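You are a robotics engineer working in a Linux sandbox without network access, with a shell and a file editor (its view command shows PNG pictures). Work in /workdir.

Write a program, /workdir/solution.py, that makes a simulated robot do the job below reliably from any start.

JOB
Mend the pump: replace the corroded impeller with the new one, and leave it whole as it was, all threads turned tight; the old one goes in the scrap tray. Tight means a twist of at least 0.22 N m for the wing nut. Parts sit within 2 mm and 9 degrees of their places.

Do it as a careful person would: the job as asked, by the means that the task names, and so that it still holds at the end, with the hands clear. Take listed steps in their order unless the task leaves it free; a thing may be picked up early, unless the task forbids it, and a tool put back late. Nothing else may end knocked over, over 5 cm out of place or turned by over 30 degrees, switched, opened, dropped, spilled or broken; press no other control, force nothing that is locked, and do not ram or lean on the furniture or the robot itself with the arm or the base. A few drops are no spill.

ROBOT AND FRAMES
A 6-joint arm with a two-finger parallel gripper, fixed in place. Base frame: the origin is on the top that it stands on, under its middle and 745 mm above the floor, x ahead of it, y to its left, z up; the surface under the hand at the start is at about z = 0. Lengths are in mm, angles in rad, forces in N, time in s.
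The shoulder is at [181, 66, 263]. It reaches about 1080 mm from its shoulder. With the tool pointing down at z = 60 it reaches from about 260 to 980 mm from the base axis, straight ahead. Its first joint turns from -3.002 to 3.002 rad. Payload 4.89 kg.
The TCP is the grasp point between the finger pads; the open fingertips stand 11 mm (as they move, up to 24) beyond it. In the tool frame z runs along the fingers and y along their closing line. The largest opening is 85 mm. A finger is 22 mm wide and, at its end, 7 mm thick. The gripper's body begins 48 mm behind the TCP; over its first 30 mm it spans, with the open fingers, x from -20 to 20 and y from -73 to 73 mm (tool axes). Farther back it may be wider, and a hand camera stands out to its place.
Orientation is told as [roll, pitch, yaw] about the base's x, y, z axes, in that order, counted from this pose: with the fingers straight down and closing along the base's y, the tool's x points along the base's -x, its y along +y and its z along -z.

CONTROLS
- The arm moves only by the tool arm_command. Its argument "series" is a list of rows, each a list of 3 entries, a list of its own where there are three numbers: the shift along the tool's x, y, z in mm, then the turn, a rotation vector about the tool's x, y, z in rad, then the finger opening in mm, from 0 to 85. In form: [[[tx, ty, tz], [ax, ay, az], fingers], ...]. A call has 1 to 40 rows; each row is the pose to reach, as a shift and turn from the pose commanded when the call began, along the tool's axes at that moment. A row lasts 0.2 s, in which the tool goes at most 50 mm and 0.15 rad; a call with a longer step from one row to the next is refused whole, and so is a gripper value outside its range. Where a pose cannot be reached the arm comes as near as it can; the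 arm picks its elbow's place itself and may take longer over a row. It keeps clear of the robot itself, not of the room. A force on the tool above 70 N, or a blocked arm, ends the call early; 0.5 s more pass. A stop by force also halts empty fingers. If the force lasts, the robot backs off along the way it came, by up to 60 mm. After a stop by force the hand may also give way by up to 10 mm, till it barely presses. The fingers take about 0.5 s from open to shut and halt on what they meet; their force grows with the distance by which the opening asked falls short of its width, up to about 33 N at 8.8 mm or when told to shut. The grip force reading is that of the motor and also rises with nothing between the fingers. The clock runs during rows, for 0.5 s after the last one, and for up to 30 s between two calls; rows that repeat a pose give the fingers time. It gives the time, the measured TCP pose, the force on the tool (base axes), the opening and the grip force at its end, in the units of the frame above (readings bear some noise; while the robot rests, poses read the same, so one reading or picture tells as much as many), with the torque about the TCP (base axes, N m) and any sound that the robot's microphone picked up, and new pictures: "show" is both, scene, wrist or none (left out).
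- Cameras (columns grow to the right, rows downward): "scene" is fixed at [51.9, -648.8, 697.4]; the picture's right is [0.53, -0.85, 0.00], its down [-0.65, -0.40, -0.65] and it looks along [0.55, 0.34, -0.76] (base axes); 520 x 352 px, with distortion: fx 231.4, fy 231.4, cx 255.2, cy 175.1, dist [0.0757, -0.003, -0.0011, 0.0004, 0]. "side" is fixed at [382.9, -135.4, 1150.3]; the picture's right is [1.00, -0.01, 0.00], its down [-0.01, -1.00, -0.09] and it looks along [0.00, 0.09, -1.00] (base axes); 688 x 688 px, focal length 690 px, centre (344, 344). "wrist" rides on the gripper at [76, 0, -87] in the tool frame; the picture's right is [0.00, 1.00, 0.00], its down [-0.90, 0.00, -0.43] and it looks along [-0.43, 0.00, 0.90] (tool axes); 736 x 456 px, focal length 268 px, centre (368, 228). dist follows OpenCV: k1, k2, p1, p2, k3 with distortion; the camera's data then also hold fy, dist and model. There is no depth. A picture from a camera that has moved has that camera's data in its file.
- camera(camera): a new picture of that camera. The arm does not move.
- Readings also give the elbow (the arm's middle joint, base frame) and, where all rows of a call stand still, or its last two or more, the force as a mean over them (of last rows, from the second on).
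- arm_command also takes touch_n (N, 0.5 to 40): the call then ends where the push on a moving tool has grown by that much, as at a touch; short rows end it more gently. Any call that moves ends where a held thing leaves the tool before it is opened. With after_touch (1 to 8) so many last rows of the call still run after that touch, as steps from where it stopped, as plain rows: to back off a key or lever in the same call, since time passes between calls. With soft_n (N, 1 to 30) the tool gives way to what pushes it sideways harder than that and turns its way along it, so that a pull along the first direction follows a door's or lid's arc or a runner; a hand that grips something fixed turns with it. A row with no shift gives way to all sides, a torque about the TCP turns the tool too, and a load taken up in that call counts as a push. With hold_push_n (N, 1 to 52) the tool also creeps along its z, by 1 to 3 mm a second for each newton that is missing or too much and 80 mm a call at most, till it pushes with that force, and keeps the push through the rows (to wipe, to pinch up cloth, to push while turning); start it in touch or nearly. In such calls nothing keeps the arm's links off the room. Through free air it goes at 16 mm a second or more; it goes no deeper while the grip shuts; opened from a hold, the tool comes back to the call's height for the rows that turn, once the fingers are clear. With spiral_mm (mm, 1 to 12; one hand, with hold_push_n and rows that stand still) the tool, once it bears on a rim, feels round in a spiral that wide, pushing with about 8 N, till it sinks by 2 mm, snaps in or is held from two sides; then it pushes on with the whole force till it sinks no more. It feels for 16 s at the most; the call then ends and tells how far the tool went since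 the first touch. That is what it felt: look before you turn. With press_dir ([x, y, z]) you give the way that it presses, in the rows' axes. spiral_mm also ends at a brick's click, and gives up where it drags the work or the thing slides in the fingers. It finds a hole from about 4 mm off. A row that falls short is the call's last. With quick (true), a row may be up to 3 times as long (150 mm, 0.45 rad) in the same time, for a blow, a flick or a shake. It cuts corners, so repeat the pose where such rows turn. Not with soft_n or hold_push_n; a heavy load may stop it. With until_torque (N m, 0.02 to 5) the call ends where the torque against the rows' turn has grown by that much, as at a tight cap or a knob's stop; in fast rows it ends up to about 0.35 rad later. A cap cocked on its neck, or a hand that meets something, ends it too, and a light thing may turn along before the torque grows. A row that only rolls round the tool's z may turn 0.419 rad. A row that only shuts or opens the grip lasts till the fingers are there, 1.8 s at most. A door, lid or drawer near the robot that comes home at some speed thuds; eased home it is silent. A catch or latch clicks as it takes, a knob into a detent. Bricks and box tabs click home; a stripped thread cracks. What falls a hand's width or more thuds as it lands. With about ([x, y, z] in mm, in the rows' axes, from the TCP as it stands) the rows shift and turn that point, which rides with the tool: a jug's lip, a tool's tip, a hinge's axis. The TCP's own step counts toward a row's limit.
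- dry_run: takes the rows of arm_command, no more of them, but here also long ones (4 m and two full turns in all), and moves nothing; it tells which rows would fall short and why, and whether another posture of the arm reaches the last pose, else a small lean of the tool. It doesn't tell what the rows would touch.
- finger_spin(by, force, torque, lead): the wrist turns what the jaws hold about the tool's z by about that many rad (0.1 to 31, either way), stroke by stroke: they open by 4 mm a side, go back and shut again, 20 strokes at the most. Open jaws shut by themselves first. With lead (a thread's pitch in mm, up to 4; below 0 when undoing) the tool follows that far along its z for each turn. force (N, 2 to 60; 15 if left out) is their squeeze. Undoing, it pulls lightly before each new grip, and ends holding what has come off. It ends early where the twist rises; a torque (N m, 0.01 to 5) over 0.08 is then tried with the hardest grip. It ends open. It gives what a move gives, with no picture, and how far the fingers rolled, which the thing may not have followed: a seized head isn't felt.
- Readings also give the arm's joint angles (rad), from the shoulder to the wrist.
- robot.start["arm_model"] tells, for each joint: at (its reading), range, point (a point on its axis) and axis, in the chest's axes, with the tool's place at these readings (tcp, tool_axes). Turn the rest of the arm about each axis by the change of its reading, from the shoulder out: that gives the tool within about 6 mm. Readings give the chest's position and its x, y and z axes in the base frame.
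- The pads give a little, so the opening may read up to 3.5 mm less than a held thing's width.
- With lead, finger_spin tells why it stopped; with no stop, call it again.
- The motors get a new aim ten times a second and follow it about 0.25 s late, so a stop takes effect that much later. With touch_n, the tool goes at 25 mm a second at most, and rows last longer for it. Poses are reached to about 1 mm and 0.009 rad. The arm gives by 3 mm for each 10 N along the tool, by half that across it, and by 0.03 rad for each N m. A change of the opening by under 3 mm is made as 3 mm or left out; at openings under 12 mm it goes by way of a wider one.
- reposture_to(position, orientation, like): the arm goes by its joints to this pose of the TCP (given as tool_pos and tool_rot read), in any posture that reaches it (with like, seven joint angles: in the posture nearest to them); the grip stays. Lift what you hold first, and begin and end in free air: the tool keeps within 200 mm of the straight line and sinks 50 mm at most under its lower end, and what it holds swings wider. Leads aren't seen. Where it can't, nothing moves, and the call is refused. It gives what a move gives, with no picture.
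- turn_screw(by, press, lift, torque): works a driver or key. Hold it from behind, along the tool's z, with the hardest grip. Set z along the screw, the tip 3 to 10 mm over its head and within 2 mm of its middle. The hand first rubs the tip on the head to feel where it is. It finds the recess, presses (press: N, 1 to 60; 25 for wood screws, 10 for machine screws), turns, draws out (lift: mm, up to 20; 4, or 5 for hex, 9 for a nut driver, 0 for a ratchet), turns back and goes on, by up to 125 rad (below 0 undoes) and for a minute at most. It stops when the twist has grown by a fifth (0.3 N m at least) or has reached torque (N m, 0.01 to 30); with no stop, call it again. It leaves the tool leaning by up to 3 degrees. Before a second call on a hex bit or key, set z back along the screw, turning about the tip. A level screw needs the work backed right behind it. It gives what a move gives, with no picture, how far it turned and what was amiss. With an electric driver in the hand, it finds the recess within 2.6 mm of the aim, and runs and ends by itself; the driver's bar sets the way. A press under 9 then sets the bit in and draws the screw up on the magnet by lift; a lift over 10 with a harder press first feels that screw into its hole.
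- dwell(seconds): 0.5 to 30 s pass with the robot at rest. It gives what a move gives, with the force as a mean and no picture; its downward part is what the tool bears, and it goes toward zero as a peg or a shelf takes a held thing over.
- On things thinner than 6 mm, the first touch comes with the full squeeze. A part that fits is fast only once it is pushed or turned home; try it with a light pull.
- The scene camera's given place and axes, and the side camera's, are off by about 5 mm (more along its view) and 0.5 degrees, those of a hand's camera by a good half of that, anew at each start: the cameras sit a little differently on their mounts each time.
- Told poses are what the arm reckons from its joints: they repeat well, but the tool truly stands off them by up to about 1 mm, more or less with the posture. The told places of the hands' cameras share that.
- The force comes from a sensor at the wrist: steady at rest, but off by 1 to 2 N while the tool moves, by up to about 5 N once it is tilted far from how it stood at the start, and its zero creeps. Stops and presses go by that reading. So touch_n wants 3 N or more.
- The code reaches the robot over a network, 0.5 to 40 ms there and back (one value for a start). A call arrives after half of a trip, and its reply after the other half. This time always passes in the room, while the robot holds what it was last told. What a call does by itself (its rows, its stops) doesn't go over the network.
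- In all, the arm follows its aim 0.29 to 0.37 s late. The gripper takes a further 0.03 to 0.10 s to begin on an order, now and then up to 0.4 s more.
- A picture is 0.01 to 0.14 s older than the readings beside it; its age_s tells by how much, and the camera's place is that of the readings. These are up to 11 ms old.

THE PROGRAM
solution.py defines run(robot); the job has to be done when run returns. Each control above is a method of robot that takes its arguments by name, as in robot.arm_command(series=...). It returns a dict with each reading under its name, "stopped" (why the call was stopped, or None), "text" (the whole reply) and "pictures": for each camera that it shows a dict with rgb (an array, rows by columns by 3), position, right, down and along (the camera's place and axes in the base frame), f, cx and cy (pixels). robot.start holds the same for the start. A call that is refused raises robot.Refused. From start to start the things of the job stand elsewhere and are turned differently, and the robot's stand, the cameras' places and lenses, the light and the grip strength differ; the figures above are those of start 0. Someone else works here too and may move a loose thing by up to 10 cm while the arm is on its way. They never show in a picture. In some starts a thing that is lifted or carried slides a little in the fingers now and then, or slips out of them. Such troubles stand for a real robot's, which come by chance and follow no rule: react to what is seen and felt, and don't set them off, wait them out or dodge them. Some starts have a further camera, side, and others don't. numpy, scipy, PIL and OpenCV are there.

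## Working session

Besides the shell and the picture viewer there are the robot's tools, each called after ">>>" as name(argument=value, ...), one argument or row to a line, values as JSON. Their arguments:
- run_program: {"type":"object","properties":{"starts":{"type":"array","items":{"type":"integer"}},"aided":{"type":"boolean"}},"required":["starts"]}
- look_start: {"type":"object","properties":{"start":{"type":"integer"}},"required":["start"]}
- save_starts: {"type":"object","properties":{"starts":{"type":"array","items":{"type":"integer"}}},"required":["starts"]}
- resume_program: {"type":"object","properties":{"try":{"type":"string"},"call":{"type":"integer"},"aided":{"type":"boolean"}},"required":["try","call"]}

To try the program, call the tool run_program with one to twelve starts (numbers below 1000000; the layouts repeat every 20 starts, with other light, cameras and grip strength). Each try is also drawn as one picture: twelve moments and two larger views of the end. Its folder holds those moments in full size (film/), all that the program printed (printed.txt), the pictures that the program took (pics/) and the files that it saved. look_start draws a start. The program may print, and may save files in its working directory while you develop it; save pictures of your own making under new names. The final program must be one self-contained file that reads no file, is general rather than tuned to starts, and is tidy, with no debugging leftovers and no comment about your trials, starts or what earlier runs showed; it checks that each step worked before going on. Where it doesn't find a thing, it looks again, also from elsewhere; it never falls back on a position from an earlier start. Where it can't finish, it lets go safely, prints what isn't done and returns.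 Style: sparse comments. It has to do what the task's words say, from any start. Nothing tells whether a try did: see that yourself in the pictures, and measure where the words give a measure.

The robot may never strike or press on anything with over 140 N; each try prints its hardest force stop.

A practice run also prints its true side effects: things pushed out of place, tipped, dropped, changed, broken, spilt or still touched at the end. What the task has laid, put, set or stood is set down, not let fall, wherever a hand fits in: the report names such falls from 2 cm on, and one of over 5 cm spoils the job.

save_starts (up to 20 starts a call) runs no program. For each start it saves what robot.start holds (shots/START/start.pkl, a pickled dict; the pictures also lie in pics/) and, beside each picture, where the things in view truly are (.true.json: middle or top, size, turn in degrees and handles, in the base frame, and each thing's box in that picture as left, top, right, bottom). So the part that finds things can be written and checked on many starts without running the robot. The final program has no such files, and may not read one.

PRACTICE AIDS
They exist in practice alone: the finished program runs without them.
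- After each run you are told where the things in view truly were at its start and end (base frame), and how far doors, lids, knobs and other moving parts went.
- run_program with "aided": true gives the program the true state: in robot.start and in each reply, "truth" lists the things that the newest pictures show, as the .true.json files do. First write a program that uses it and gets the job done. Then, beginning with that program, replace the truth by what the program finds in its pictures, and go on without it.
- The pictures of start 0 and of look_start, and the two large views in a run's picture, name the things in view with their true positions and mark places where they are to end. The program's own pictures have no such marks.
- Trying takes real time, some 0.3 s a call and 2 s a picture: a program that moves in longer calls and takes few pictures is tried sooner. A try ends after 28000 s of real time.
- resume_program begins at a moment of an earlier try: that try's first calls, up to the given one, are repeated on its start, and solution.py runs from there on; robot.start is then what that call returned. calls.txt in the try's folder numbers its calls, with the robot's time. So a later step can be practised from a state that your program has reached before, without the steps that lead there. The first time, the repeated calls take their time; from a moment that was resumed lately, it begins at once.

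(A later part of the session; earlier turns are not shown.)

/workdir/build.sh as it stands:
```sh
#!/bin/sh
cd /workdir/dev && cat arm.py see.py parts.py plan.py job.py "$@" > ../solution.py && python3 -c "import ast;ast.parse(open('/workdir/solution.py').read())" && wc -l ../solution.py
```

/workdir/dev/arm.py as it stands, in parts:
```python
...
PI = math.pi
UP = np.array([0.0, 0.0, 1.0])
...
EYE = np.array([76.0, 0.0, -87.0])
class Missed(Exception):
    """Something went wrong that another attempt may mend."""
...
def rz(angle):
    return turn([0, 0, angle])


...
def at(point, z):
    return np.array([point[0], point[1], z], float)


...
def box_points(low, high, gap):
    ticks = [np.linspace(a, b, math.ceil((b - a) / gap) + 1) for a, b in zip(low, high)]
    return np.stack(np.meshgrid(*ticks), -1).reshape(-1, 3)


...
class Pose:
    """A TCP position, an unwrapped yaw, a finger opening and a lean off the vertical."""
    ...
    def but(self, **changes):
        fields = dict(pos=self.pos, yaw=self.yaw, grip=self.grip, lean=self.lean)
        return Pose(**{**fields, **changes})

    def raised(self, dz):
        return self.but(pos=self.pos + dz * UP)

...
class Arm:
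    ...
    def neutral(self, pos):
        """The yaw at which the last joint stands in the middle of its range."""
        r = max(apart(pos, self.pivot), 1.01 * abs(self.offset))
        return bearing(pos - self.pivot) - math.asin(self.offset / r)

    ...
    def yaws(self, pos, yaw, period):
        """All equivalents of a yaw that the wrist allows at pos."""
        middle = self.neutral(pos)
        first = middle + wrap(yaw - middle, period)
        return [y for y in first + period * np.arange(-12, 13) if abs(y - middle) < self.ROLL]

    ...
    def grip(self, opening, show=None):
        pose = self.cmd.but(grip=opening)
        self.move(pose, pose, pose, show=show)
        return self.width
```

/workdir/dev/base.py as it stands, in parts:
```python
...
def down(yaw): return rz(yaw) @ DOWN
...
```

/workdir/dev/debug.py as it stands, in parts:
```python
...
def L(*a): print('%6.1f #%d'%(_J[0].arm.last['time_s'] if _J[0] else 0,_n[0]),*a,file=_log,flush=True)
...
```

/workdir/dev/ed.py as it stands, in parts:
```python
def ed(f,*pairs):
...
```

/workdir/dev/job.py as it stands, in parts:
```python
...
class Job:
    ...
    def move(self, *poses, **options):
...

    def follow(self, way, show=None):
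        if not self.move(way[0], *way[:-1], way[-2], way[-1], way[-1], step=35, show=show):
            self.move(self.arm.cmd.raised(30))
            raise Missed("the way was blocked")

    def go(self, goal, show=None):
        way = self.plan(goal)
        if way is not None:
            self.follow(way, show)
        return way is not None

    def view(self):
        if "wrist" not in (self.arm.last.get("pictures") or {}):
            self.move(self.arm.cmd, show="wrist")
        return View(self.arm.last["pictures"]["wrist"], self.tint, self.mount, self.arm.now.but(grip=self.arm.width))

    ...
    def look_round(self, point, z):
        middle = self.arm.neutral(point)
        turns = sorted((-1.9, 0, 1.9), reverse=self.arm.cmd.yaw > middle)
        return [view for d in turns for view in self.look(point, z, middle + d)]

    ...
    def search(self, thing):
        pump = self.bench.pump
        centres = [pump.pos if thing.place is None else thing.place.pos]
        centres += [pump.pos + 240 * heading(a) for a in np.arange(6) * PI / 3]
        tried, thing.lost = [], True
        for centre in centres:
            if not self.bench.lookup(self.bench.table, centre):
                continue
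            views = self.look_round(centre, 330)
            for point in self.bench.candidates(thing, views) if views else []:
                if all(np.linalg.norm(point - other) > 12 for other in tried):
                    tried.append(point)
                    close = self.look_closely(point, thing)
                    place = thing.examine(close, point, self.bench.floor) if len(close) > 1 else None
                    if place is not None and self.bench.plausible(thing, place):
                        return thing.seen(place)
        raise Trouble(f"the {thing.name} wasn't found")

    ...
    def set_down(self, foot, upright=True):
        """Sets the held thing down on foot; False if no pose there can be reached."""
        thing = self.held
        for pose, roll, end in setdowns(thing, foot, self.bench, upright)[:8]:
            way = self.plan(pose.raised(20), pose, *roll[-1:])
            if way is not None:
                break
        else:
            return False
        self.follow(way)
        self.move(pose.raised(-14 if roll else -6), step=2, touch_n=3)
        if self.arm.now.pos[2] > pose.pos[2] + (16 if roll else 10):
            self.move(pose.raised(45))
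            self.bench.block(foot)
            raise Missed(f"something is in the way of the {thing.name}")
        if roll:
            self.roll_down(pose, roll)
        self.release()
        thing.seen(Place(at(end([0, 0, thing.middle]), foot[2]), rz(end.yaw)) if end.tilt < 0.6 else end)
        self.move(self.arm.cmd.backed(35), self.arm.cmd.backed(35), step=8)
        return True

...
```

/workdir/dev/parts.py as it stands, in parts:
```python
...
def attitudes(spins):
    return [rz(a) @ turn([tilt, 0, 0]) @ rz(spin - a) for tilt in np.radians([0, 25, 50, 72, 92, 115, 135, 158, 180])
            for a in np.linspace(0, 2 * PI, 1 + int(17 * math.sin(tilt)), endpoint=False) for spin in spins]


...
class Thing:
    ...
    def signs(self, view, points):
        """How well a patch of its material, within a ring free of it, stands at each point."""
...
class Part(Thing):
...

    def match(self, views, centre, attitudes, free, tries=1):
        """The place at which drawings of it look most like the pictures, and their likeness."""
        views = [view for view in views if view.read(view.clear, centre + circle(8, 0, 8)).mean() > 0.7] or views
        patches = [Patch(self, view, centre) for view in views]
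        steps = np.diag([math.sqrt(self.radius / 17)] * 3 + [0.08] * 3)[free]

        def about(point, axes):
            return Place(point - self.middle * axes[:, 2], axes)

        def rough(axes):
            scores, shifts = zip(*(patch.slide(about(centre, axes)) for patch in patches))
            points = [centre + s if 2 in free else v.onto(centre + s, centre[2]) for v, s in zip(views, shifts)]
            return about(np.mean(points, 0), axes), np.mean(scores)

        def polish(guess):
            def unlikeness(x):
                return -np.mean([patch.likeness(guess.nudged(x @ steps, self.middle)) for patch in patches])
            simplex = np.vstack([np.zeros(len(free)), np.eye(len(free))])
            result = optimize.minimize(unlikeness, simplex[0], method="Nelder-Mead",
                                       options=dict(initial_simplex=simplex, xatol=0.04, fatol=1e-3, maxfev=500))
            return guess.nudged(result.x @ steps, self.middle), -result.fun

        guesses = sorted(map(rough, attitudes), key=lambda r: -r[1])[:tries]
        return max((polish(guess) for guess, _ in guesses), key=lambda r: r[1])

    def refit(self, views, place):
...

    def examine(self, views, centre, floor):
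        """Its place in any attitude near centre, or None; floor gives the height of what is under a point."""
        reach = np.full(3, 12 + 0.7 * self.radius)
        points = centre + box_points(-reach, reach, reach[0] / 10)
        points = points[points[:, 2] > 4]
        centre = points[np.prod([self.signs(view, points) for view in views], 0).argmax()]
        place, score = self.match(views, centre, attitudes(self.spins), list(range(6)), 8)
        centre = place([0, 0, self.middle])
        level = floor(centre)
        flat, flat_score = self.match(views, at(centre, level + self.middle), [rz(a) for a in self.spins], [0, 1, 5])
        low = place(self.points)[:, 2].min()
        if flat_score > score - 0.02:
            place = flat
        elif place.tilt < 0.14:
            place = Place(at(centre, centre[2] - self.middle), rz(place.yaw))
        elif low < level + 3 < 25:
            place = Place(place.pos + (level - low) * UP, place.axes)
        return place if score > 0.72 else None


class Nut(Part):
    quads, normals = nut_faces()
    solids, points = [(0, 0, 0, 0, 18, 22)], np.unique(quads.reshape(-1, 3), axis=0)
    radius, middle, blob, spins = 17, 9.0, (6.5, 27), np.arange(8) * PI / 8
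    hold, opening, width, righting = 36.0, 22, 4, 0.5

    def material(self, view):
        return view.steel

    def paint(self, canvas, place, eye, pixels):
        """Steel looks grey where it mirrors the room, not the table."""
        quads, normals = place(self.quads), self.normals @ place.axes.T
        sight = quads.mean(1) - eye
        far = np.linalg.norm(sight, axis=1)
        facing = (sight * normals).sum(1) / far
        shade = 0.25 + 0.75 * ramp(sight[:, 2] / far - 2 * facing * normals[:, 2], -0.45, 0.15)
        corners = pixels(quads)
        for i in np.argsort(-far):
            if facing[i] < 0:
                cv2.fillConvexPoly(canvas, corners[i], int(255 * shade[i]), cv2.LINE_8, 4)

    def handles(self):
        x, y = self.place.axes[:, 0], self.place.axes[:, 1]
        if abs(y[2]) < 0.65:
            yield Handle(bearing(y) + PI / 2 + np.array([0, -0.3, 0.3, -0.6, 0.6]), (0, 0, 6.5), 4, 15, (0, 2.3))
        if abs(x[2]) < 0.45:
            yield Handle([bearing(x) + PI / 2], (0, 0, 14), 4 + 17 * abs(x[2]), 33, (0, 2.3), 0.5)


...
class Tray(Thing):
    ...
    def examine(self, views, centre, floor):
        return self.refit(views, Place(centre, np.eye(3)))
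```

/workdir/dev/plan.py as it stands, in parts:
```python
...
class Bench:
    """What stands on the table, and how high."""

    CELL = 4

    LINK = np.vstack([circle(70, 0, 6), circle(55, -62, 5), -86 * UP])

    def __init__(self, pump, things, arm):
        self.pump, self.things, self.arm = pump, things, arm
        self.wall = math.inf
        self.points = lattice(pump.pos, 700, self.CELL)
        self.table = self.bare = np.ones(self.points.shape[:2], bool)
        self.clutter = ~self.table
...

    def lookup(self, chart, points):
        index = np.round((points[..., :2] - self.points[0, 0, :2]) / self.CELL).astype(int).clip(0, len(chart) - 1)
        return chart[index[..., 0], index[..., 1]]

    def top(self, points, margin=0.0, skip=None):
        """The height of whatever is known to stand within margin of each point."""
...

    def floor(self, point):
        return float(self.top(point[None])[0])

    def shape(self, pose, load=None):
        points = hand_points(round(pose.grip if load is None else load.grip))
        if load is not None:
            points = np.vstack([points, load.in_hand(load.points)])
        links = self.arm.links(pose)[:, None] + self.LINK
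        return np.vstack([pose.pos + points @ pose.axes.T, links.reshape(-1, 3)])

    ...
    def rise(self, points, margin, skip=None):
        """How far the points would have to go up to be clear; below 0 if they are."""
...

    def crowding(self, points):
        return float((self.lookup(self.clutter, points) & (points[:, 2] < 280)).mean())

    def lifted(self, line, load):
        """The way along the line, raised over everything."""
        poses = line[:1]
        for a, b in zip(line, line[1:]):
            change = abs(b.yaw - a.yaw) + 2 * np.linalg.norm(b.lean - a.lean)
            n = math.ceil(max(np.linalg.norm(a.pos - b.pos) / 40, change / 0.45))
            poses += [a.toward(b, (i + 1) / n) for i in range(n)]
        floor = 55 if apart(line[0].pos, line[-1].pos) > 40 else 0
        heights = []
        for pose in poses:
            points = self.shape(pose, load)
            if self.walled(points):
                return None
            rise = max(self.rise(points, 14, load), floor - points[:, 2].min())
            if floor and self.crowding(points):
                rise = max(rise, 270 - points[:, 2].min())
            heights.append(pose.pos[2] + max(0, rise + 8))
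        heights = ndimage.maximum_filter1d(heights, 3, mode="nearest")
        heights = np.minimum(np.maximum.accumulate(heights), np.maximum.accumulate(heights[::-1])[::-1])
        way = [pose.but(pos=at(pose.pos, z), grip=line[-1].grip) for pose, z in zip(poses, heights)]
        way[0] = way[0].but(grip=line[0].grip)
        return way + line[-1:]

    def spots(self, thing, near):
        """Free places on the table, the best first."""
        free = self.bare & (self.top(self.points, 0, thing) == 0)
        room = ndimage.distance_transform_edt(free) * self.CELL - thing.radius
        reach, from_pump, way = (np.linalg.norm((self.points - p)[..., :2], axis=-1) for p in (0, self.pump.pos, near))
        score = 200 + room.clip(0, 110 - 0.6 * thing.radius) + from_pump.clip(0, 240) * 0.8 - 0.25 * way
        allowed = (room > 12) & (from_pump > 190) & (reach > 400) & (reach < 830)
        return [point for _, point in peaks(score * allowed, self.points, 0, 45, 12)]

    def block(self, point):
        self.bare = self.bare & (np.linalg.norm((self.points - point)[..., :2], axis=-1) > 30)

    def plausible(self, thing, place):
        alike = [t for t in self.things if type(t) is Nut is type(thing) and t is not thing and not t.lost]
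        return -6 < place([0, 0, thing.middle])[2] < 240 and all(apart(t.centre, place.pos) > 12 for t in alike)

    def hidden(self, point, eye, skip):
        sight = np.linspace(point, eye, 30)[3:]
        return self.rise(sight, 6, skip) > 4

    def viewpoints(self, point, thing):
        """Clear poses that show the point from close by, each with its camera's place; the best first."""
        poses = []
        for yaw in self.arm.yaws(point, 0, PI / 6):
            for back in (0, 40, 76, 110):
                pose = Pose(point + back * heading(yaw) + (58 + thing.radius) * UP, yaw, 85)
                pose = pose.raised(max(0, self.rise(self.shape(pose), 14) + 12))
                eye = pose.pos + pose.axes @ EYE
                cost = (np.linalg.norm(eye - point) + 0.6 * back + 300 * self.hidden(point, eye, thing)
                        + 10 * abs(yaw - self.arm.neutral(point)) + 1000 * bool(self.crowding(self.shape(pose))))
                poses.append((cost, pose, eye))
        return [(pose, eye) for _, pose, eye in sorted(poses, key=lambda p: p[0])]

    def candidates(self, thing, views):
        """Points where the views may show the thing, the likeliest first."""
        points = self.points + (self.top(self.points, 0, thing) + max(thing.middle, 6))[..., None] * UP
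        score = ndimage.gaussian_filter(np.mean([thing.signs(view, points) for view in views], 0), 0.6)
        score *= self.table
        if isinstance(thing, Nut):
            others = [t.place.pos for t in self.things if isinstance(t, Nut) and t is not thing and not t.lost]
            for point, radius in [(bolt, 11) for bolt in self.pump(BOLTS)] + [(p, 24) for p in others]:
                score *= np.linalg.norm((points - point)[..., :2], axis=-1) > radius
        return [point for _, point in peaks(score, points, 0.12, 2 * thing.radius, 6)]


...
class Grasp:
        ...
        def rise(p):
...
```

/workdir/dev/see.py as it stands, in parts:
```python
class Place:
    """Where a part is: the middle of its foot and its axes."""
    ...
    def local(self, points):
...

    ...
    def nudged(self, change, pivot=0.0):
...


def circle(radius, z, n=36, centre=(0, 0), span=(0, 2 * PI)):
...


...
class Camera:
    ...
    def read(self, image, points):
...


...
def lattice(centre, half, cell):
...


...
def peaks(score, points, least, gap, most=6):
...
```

View /workdir/v/a.png

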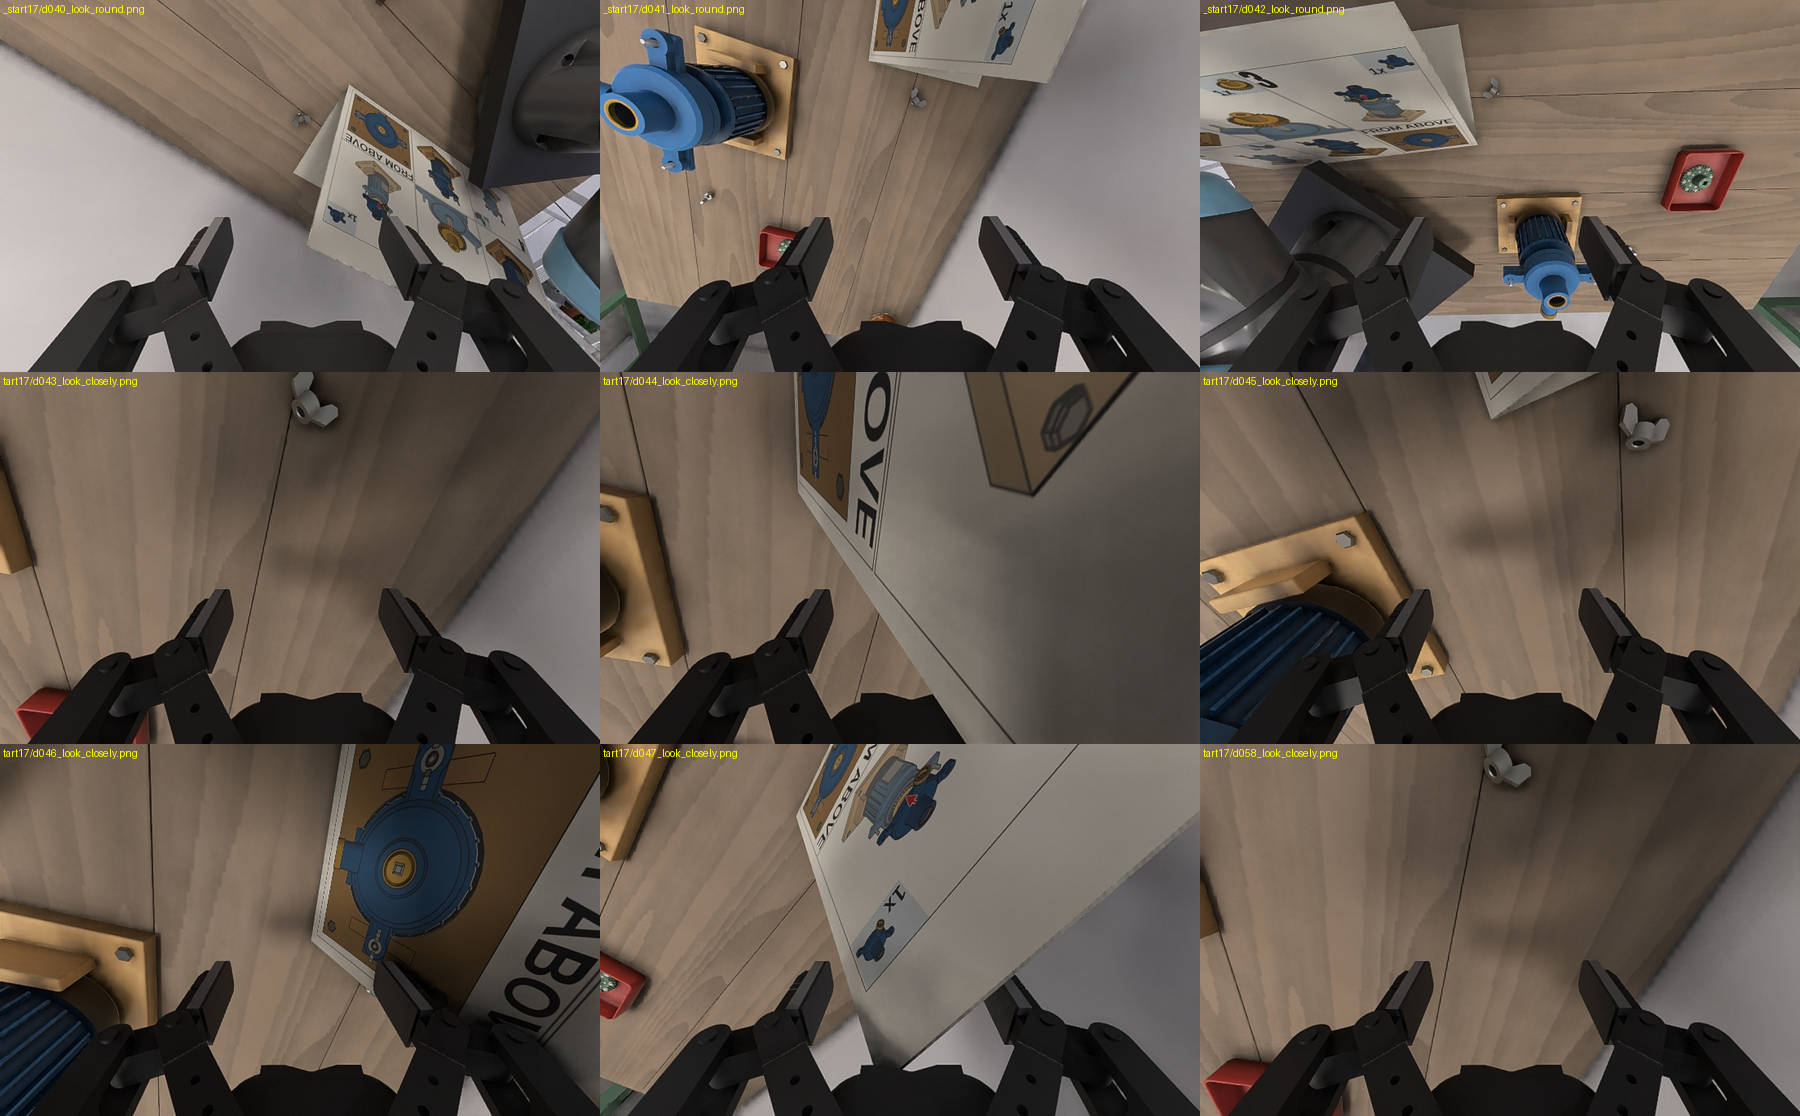

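View /workdir/v/b.png

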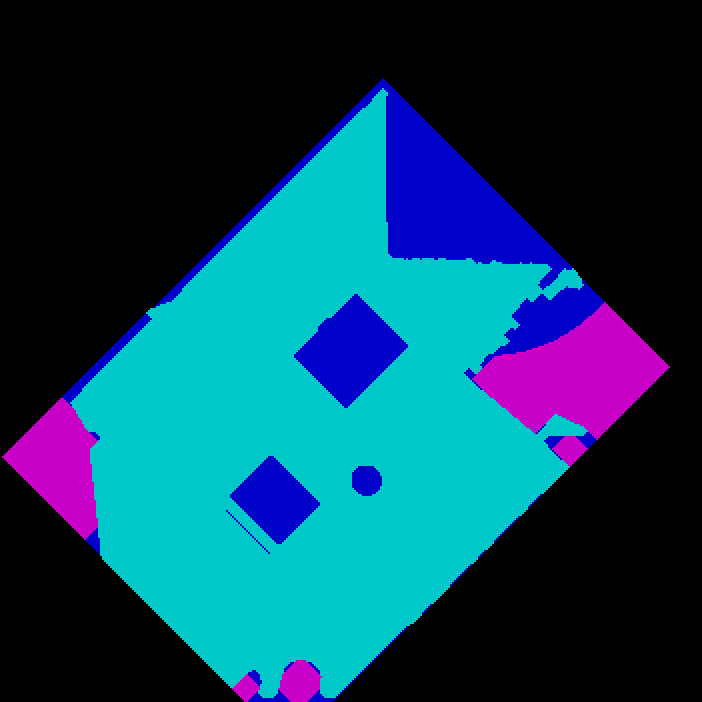

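```bash
cd /workdir/dev && cat ed.py
python3 - <<'E'
from ed import ed
ed('plan.py',
("    CELL = 4\n","    def lookup("),
'''    CELL, TALL = 4, 275
    LINK = np.vstack([circle(70, 0, 6), circle(55, -62, 5), -86 * UP])

    def __init__(self, pump, things, arm):
        self.pump, self.things, self.arm = pump, things, arm
        self.wall = math.inf
        self.points = lattice(pump.pos, 700, self.CELL)
        self.table = np.ones(self.points.shape[:2], bool)
        self.bare = self.clutter = self.barred = ~self.table

    def chart(self, views):
        """Adds the bare table that the views show. What is neither that nor known counts as tall clutter."""
        wood = np.max([view.read(view.wood, self.points) for view in views], 0) > 0.4
        labels, _ = ndimage.label(ndimage.binary_opening(ndimage.binary_closing(wood, iterations=2), iterations=2))
        wood = labels == np.bincount(labels[labels > 0], minlength=2).argmax()
        if self.wall == math.inf:
            flat = self.pump.local(self.points)[..., :2]
            low, high = flat[wood].min(0), flat[wood].max(0)
            self.table, self.wall = ((flat >= low) & (flat <= high)).all(-1), high[1]
        self.bare = self.bare | self.table & (wood | (self.top(self.points, 22) > 0))
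        off_base = np.linalg.norm(self.points, axis=-1) > 250
        self.clutter = ndimage.binary_opening(self.table & ~self.bare & off_base, iterations=6)

''',
"(points[:, 2] < 280)).mean())","(points[:, 2] < self.TALL)).mean())",
"rise = max(rise, 270 - points[:, 2].min())","rise = max(rise, self.TALL - points[:, 2].min())",
("    def spots(","    def plausible("),
'''    def spots(self, thing, near):
        """Free places on the table, the best first: with room all round, and well away from edges and clutter."""
        free = self.bare & ~self.barred & (self.top(self.points, 0, thing) == 0)
        room, safety = (ndimage.distance_transform_edt(m) * self.CELL for m in (free, self.table & ~self.clutter))
        reach, from_pump, way = (np.linalg.norm((self.points - p)[..., :2], axis=-1) for p in (0, self.pump.pos, near))
        score = (200 + room.clip(0, 110 + 0.4 * thing.radius) + 0.8 * safety.clip(0, 220)
                 + 0.8 * from_pump.clip(0, 240) - 0.25 * way)
        allowed = (room > thing.radius + 12) & (from_pump > 190) & (reach > 400) & (reach < 830)
        return [point for _, point in peaks(score * allowed, self.points, 0, 45, 12)]

    def bar(self, point):
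        self.barred = self.barred | (np.linalg.norm((self.points - point)[..., :2], axis=-1) < 30)

''',
("    def hidden(","    def candidates("),
'''    def viewpoints(self, point, thing):
        """Clear poses that show the point from close by, each with its camera's place; the best first."""
        poses = []
        for yaw in self.arm.yaws(point, 0, PI / 6):
            for offset in ((0, 0), (40, 0), (76, 0), (50, 70), (50, -70)):
                pose = Pose(point + rz(yaw) @ [*offset, 58 + thing.radius], yaw, 85)
                hand = self.shape(pose)
                pose = pose.raised(max(0, self.rise(hand, 14) + 12, self.TALL * bool(self.crowding(hand))))
                eye = pose.pos + pose.axes @ EYE
                sight = np.linspace(point, eye, 30)[3:]
                if self.rise(sight, 6, thing) < 4 and self.crowding(sight) < 0.3:
                    cost = np.linalg.norm(eye - point) + 0.3 * np.abs(offset).sum() + 300 * self.crowding(sight)
                    poses.append((cost + 10 * abs(yaw - self.arm.neutral(point)), pose, eye))
        return [(pose, eye) for _, pose, eye in sorted(poses, key=lambda p: p[0])]

''',
"        score *= self.table\n","        score *= self.table * np.where(ndimage.binary_erosion(self.clutter, iterations=2), 0.25, 1)\n",
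)
ed('job.py',
"self.bench.block(foot)","self.bench.bar(foot)",
("    def follow(","    def go("),
'''    def follow(self, way, show=None):
        """Where the end lies near clutter, the hand feels its way down."""
        over, end = [way[0], *way[:-1], way[-2]], way[-1:] * 2
        if self.bench.crowding(self.bench.shape(way[-1], self.held)):
            done = self.move(*over, step=35) and self.move(*end, step=5, touch_n=8, show=show)
        else:
            done = self.move(*over, *end, step=35, show=show)
        if not done:
            self.move(self.arm.cmd.raised(30))
            raise Missed("the way was blocked")

''',
'''            views = self.look_round(centre, 330)
            for point in self.bench.candidates(thing, views) if views else []:
''','''            views = self.look_round(centre, 330)
            if not views:
                continue
            self.bench.chart(views)
            for point in self.bench.candidates(thing, views):
''',
)
E
grep -n "blocked" job.py plan.py parts.py; cd /workdir/runs; for s in 2 5 9 10; do echo == $s; grep -A28 "PRINT Trying" 024_start$s/log.txt | cut -c1-200 | grep -E ">|PRINT" | head -30; done
```

```text
def ed(f,*pairs):
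    p='/workdir/dev/'+f; s=open(p).read()
    for old,new in zip(pairs[::2],pairs[1::2]):
        if isinstance(old,tuple):
            i=s.index(old[0]); j=s.index(old[1],i) if old[1] else len(s); s=s[:i]+new+s[j:]
        else:
            assert s.count(old)==1,(f,s.count(old),old[:60]); s=s.replace(old,new)
    open(p,'w').write(s)
job.py:74:            raise Missed("the way was blocked")
job.py:218:                thing.blocked.append(grasp.pose.axes)
job.py:219:                thing.lost = thing.lost or len(thing.blocked) > 1
job.py:242:        thing.grasp, thing.grip, thing.lost, thing.blocked, self.held = grasp, self.arm.width, True, [], thing
plan.py:181:            cost += sum(2 for other in thing.blocked if np.linalg.norm(other - pose.axes) < 0.4)
parts.py:104:        self.grasp, self.in_hand, self.grip, self.blocked = None, None, 0.0, []
== 2
 416.2 #134 PRINT Trying again: the second wing nut slipped out
 432.7 #140   > candidates second wing nut [[146.0, -377.0, 9.0], [226.0, 151.0, 9.0], [302.0, -25.0, 9.0], [270.0, 15.0, 9.0], [338.0, -61.0, 9.0], [366.0, -37.0, 9.0]] 0.6s
 451.3 #146   > match [147.1, -379.2, 0.1] y93.9 t0 0.90 5.1s
 451.3 #146   > match [147.2, -379.3, 0.0] y93.9 t0 0.90 0.1s
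 451.3 #146   > examine second wing nut [147.2, -379.3, 0.0] y93.9 t0 TRUE [147.0, -379.0, 11.0] y-87.0 t0 5.3s
 461.2 #148   > match [147.0, -379.4, 0.0] y93.7 t0 0.91 0.1s
 461.2 #148   > refit second wing nut [147.0, -379.4, 0.0] y93.7 t0 TRUE [147.0, -379.0, 11.0] y-87.0 t0 0.1s
 464.0 #149   > match [147.1, -379.1, 0.0] y93.2 t0 0.92 0.1s
 464.0 #149   > refit second wing nut [147.1, -379.1, 0.0] y93.2 t0 TRUE [147.0, -379.0, 11.0] y-87.0 t0 0.1s
 466.2 #150   > match [147.0, -378.6, 0.0] y92.6 t0 0.92 0.1s
 466.2 #150   > refit second wing nut [147.0, -378.6, 0.0] y92.6 t0 TRUE [147.0, -379.0, 11.0] y-87.0 t0 0.1s
 466.2 #150   > grasp second wing nut plain  w 4 yaw -1.53 lean [0. 0. 0.]
 469.0 #152   > hold second wing nut in hand [-0.  -0.  35.8] 0.0s
== 5
 329.9 #90 PRINT Trying again: the corroded impeller slipped out
 346.4 #96   > candidates corroded impeller [[432.0, -342.0, 181.0], [664.0, -166.0, 36.0], [732.0, -170.0, 6.0]] 0.2s
 360.6 #102   > match [431.8, -345.7, 158.6] y-57.0 t177 0.93 3.5s
 360.6 #102   > match [430.6, -342.1, 175.0] y-1.6 t0 0.74 0.1s
 360.6 #102   > examine corroded impeller [431.8, -345.7, 158.6] y-57.0 t177 TRUE [432.0, -345.0, 165.0] y-45.0 t0 3.7s
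 374.3 #104   > match [432.2, -345.1, 158.6] y110.6 t177 0.96 0.1s
 374.3 #104   > refit corroded impeller [432.2, -345.1, 158.6] y110.6 t177 TRUE [432.0, -345.0, 165.0] y-45.0 t0 0.1s
 377.0 #105   > match [431.9, -345.1, 158.6] y155.3 t177 0.85 0.1s
 377.0 #105   > refit corroded impeller [431.9, -345.1, 158.6] y155.3 t177 TRUE [432.0, -345.0, 165.0] y-45.0 t0 0.1s
 379.4 #106   > match [432.2, -344.5, 158.6] y151.2 t177 0.75 0.2s
 379.4 #106   > refit corroded impeller [432.2, -344.5, 158.6] y151.2 t177 TRUE [432.0, -345.0, 165.0] y-45.0 t0 0.2s
 379.4 #106   > grasp corroded impeller ODD low w 62 yaw -1.83 lean [-0.08  0.02  0.  ]
 385.2 #109   > hold corroded impeller in hand [ 0.6  0.  13.2] 0.0s
 392.4 #112   > refit scrap tray [643.9, -503.0, 0.0] y22.5 t0 TRUE [643.0, -502.0, 4.0] y25.0 tNone 0.1s
 449.3 #141 PRINT Trying again: the cover slipped out
 466.5 #147   > candidates cover [[696.0, -146.0, 27.0], [420.0, -402.0, 43.0], [496.0, -42.0, 27.0], [252.0, 170.0, 27.0]] 0.3s
 483.5 #153   > match [701.0, -137.5, -5.2] y-27.5 t5 0.94 9.0s
 483.5 #153   > match [701.3, -136.7, 0.0] y-27.3 t0 0.93 0.2s
 483.5 #153   > examine cover [701.3, -136.7, 0.0] y-27.3 t0 TRUE [701.8, -135.6, 26.0] y-27.0 t0 9.3s
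 497.8 #155   > outline [0.402, 0.172, -0.0, 0.0, 0.0, 0.027] share 0.91
 497.8 #155   > refit cover [701.7, -136.6, -0.0] y-27.3 t0 TRUE [701.8, -135.6, 26.0] y-27.0 t0 0.1s
 500.7 #156   > outline [0.182, -0.318, 0.001, 0.0, 0.0, 0.027] share 0.85
 500.7 #156   > refit cover [701.8, -136.9, 0.0] y-27.3 t0 TRUE [701.8, -135.6, 26.0] y-27.0 t0 0.1s
 503.2 #157   > outline [1.044, -0.502, 0.002, 0.0, 0.0, 0.009] share 0.83
 503.2 #157   > refit cover [701.9, -136.4, 0.0] y-27.2 t0 TRUE [701.8, -135.6, 26.0] y-27.0 t0 0.2s
 503.2 #157   > grasp cover plain  w 40 yaw -0.47 lean [0. 0. 0.]
 506.4 #159   > hold cover in hand [ 0.5 -0.  54.3] 0.0s
 513.1 #162   > outline [-0.039, -0.323, 3.274, -0.01, 0.002, 0.001] share 0.88
 513.1 #162   > gauge cover in hand [ 0.4 -0.3 57.6] 0.1s
== 9
 350.6 #107 PRINT Trying again: the new impeller slipped out
 366.7 #113   > candidates new impeller [[447.0, -374.0, 6.0]] 0.3s
 384.8 #119   > match [443.9, -376.6, 5.9] y-19.6 t179 0.95 3.3s
 384.8 #119   > match [443.8, -376.6, 0.0] y0.4 t0 0.94 0.1s
 384.8 #119   > examine new impeller [443.8, -376.6, 0.0] y0.4 t0 TRUE [444.0, -377.0, 13.0] y69.0 t0 3.5s
 396.1 #121   > outline [-1.072, 0.338, 0.001, 0.0, 0.0, -0.0] share 0.60
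 396.1 #121   > outline [0.074, -0.377, 0.001, 0.0, 0.0, -0.0] share 0.55
 396.1 #121   > refit new impeller [444.3, -376.7, 0.0] y68.7 t0 TRUE [444.0, -377.0, 13.0] y69.0 t0 0.1s
 399.0 #122   > outline [-0.094, 0.499, 0.001, 0.0, 0.0, -0.001] share 0.53
 399.0 #122   > outline [-0.402, -0.816, 0.001, 0.0, 0.0, 0.006] share 0.53
 399.0 #122   > refit new impeller [443.8, -377.0, 0.0] y69.1 t0 TRUE [444.0, -377.0, 13.0] y69.0 t0 0.3s
 401.4 #123   > outline [-2.095, 0.34, 0.001, 0.0, 0.0, -0.001] share 0.56
 401.4 #123   > outline [-0.468, -0.513, 0.001, 0.0, 0.0, 0.002] share 0.55
 401.4 #123   > refit new impeller [444.3, -377.2, 0.0] y68.9 t0 TRUE [444.0, -377.0, 13.0] y69.0 t0 0.2s
 401.4 #123   > grasp new impeller plain  w 24 yaw -3.13 lean [0. 0. 0.]
 404.1 #125   > hold new impeller in hand [-0.3  0.  35.7] 0.0s
== 10
 410.8 #136 PRINT Trying again: the second wing nut slipped out
 428.4 #142   > candidates second wing nut [[502.0, -161.0, 9.0], [454.0, -41.0, 9.0], [466.0, -9.0, 9.0], [410.0, -25.0, 9.0], [478.0, 23.0, 9.0], [38.0, -213.0, 9.0]] 0.4s
 446.8 #148   > match [502.2, -160.7, 0.2] y143.5 t1 0.89 5.6s
 446.8 #148   > match [501.9, -160.4, 0.0] y143.3 t0 0.89 0.1s
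 446.8 #148   > examine second wing nut [501.9, -160.4, 0.0] y143.3 t0 TRUE [503.0, -161.0, 11.0] y-37.0 t0 5.7s
 457.9 #150   > match [502.6, -160.7, 0.0] y142.8 t0 0.89 0.0s
 457.9 #150   > refit second wing nut [502.6, -160.7, 0.0] y142.8 t0 TRUE [503.0, -161.0, 11.0] y-37.0 t0 0.0s
 460.7 #151   > match [502.1, -160.6, 0.0] y143.1 t0 0.88 0.1s
 460.7 #151   > refit second wing nut [502.1, -160.6, 0.0] y143.1 t0 TRUE [503.0, -161.0, 11.0] y-37.0 t0 0.1s
 462.9 #152   > match [502.1, -160.6, 0.0] y143.6 t0 0.87 0.1s
 462.9 #152   > refit second wing nut [502.1, -160.6, 0.0] y143.6 t0 TRUE [503.0, -161.0, 11.0] y-37.0 t0 0.1s
 462.9 #152   > grasp second wing nut plain  w 4 yaw -0.64 lean [0. 0. 0.]
 465.5 #154   > hold second wing nut in hand [-0.4  0.  36.4] 0.0s
```

```bash
cd /workdir/dev && python3 - <<'E'
from ed import ed
ed('parts.py',
"    def match(self, views, centre, attitudes, free, tries=1):","    def match(self, views, centre, attitudes, free, tries=1, doubt=lambda place: 0):",
'''            return guess.nudged(result.x @ steps, self.middle), -result.fun

        guesses = sorted(map(rough, attitudes), key=lambda r: -r[1])[:tries]
        return max((polish(guess) for guess, _ in guesses), key=lambda r: r[1])
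''','''            place = guess.nudged(result.x @ steps, self.middle)
            return place, -result.fun - doubt(place)

        guesses = [place for place, _ in sorted(map(rough, attitudes), key=lambda r: -r[1])]
        flipped = [place for place in guesses if place.axes[:, 2] @ guesses[0].axes[:, 2] < -0.5]
        return max(map(polish, guesses[:tries] + flipped[:tries // 3]), key=lambda r: r[1])
''',
("    def examine(self, views, centre, floor):\n        \"\"\"Its","class Nut("),
'''    def examine(self, views, centre, bench):
        """Its place in any attitude near centre, or None. A place in the air or inside something is doubted."""
        def sunk(place):
            return bench.rise(place(self.points), 0, self)

        reach = np.full(3, 12 + 0.7 * self.radius)
        points = centre + box_points(-reach, reach, reach[0] / 10)
        points = points[points[:, 2] > 4]
        centre = points[np.prod([self.signs(view, points) for view in views], 0).argmax()]
        place, score = self.match(views, centre, attitudes(self.spins), list(range(6)), 7,
                                  lambda p: 0.005 * np.clip(abs(sunk(p)) - 4, 0, 14))
        centre = place([0, 0, self.middle])
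        level = sunk(Place(at(centre, 0), rz(place.yaw)))
        flat, flat_score = self.match(views, at(centre, level + self.middle), [rz(a) for a in self.spins], [0, 1, 5])
        if flat_score > score - 0.02:
            place = flat
        elif place.tilt < 0.14:
            place = Place(at(centre, centre[2] - self.middle), rz(place.yaw))
        elif sunk(place) > -3 and level < 20:
            place = Place(place.pos + sunk(place) * UP, place.axes)
        return place if max(score, flat_score) > 0.72 else None


''',
"    def examine(self, views, centre, floor):\n        return self.refit","    def examine(self, views, centre, bench):\n        return self.refit",
)
ed('plan.py',("    def floor(","    def shape("),"")
ed('job.py',"thing.examine(close, point, self.bench.floor)","thing.examine(close, point, self.bench)")
E
cat > sab.py <<'E'


# ---- dev harness: lets go of things mid-carry (not part of the final program)
import random
_rng=random.Random(); _cnt=collections.Counter(); _step=[None]
SAB=dict(p=0.55,most=2)
_ps=Job.persist
def _persist(s,step,*a):
    _step[0]=(step.__name__,getattr(a[0],'name','') if a else ''); return _ps(s,step,*a)
Job.persist=_persist
_fw=Job.follow
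def _follow(s,way,show=None):
    t=s.held
    if t is not None and not t.grasp.handle and _cnt[_step[0]]<SAB['most'] and _rng.random()<SAB['p']:
        _cnt[_step[0]]+=1
        rows=s.arm.rows(way,35); k=_rng.randrange(0,len(rows))
        op=t.grip+(30 if _rng.random()<.5 else 12)
        part=rows[:k]+[p.but(grip=op) for p in rows[k:k+3]]
        L('SABOTAGE',t.name,_step[0],'at',part[-1].pos.round(),k,len(rows))
        s.arm.move(*part,step=50); s.arm.grip(op); s.arm.move(s.arm.cmd.raised(50)); s.arm.grip(0)
        s.move(s.arm.cmd)
        return
    return _fw(s,way,show)
Job.follow=_follow
E
cd .. && ./build.sh debug.py sab.py
```

```text
1745 ../solution.py
```

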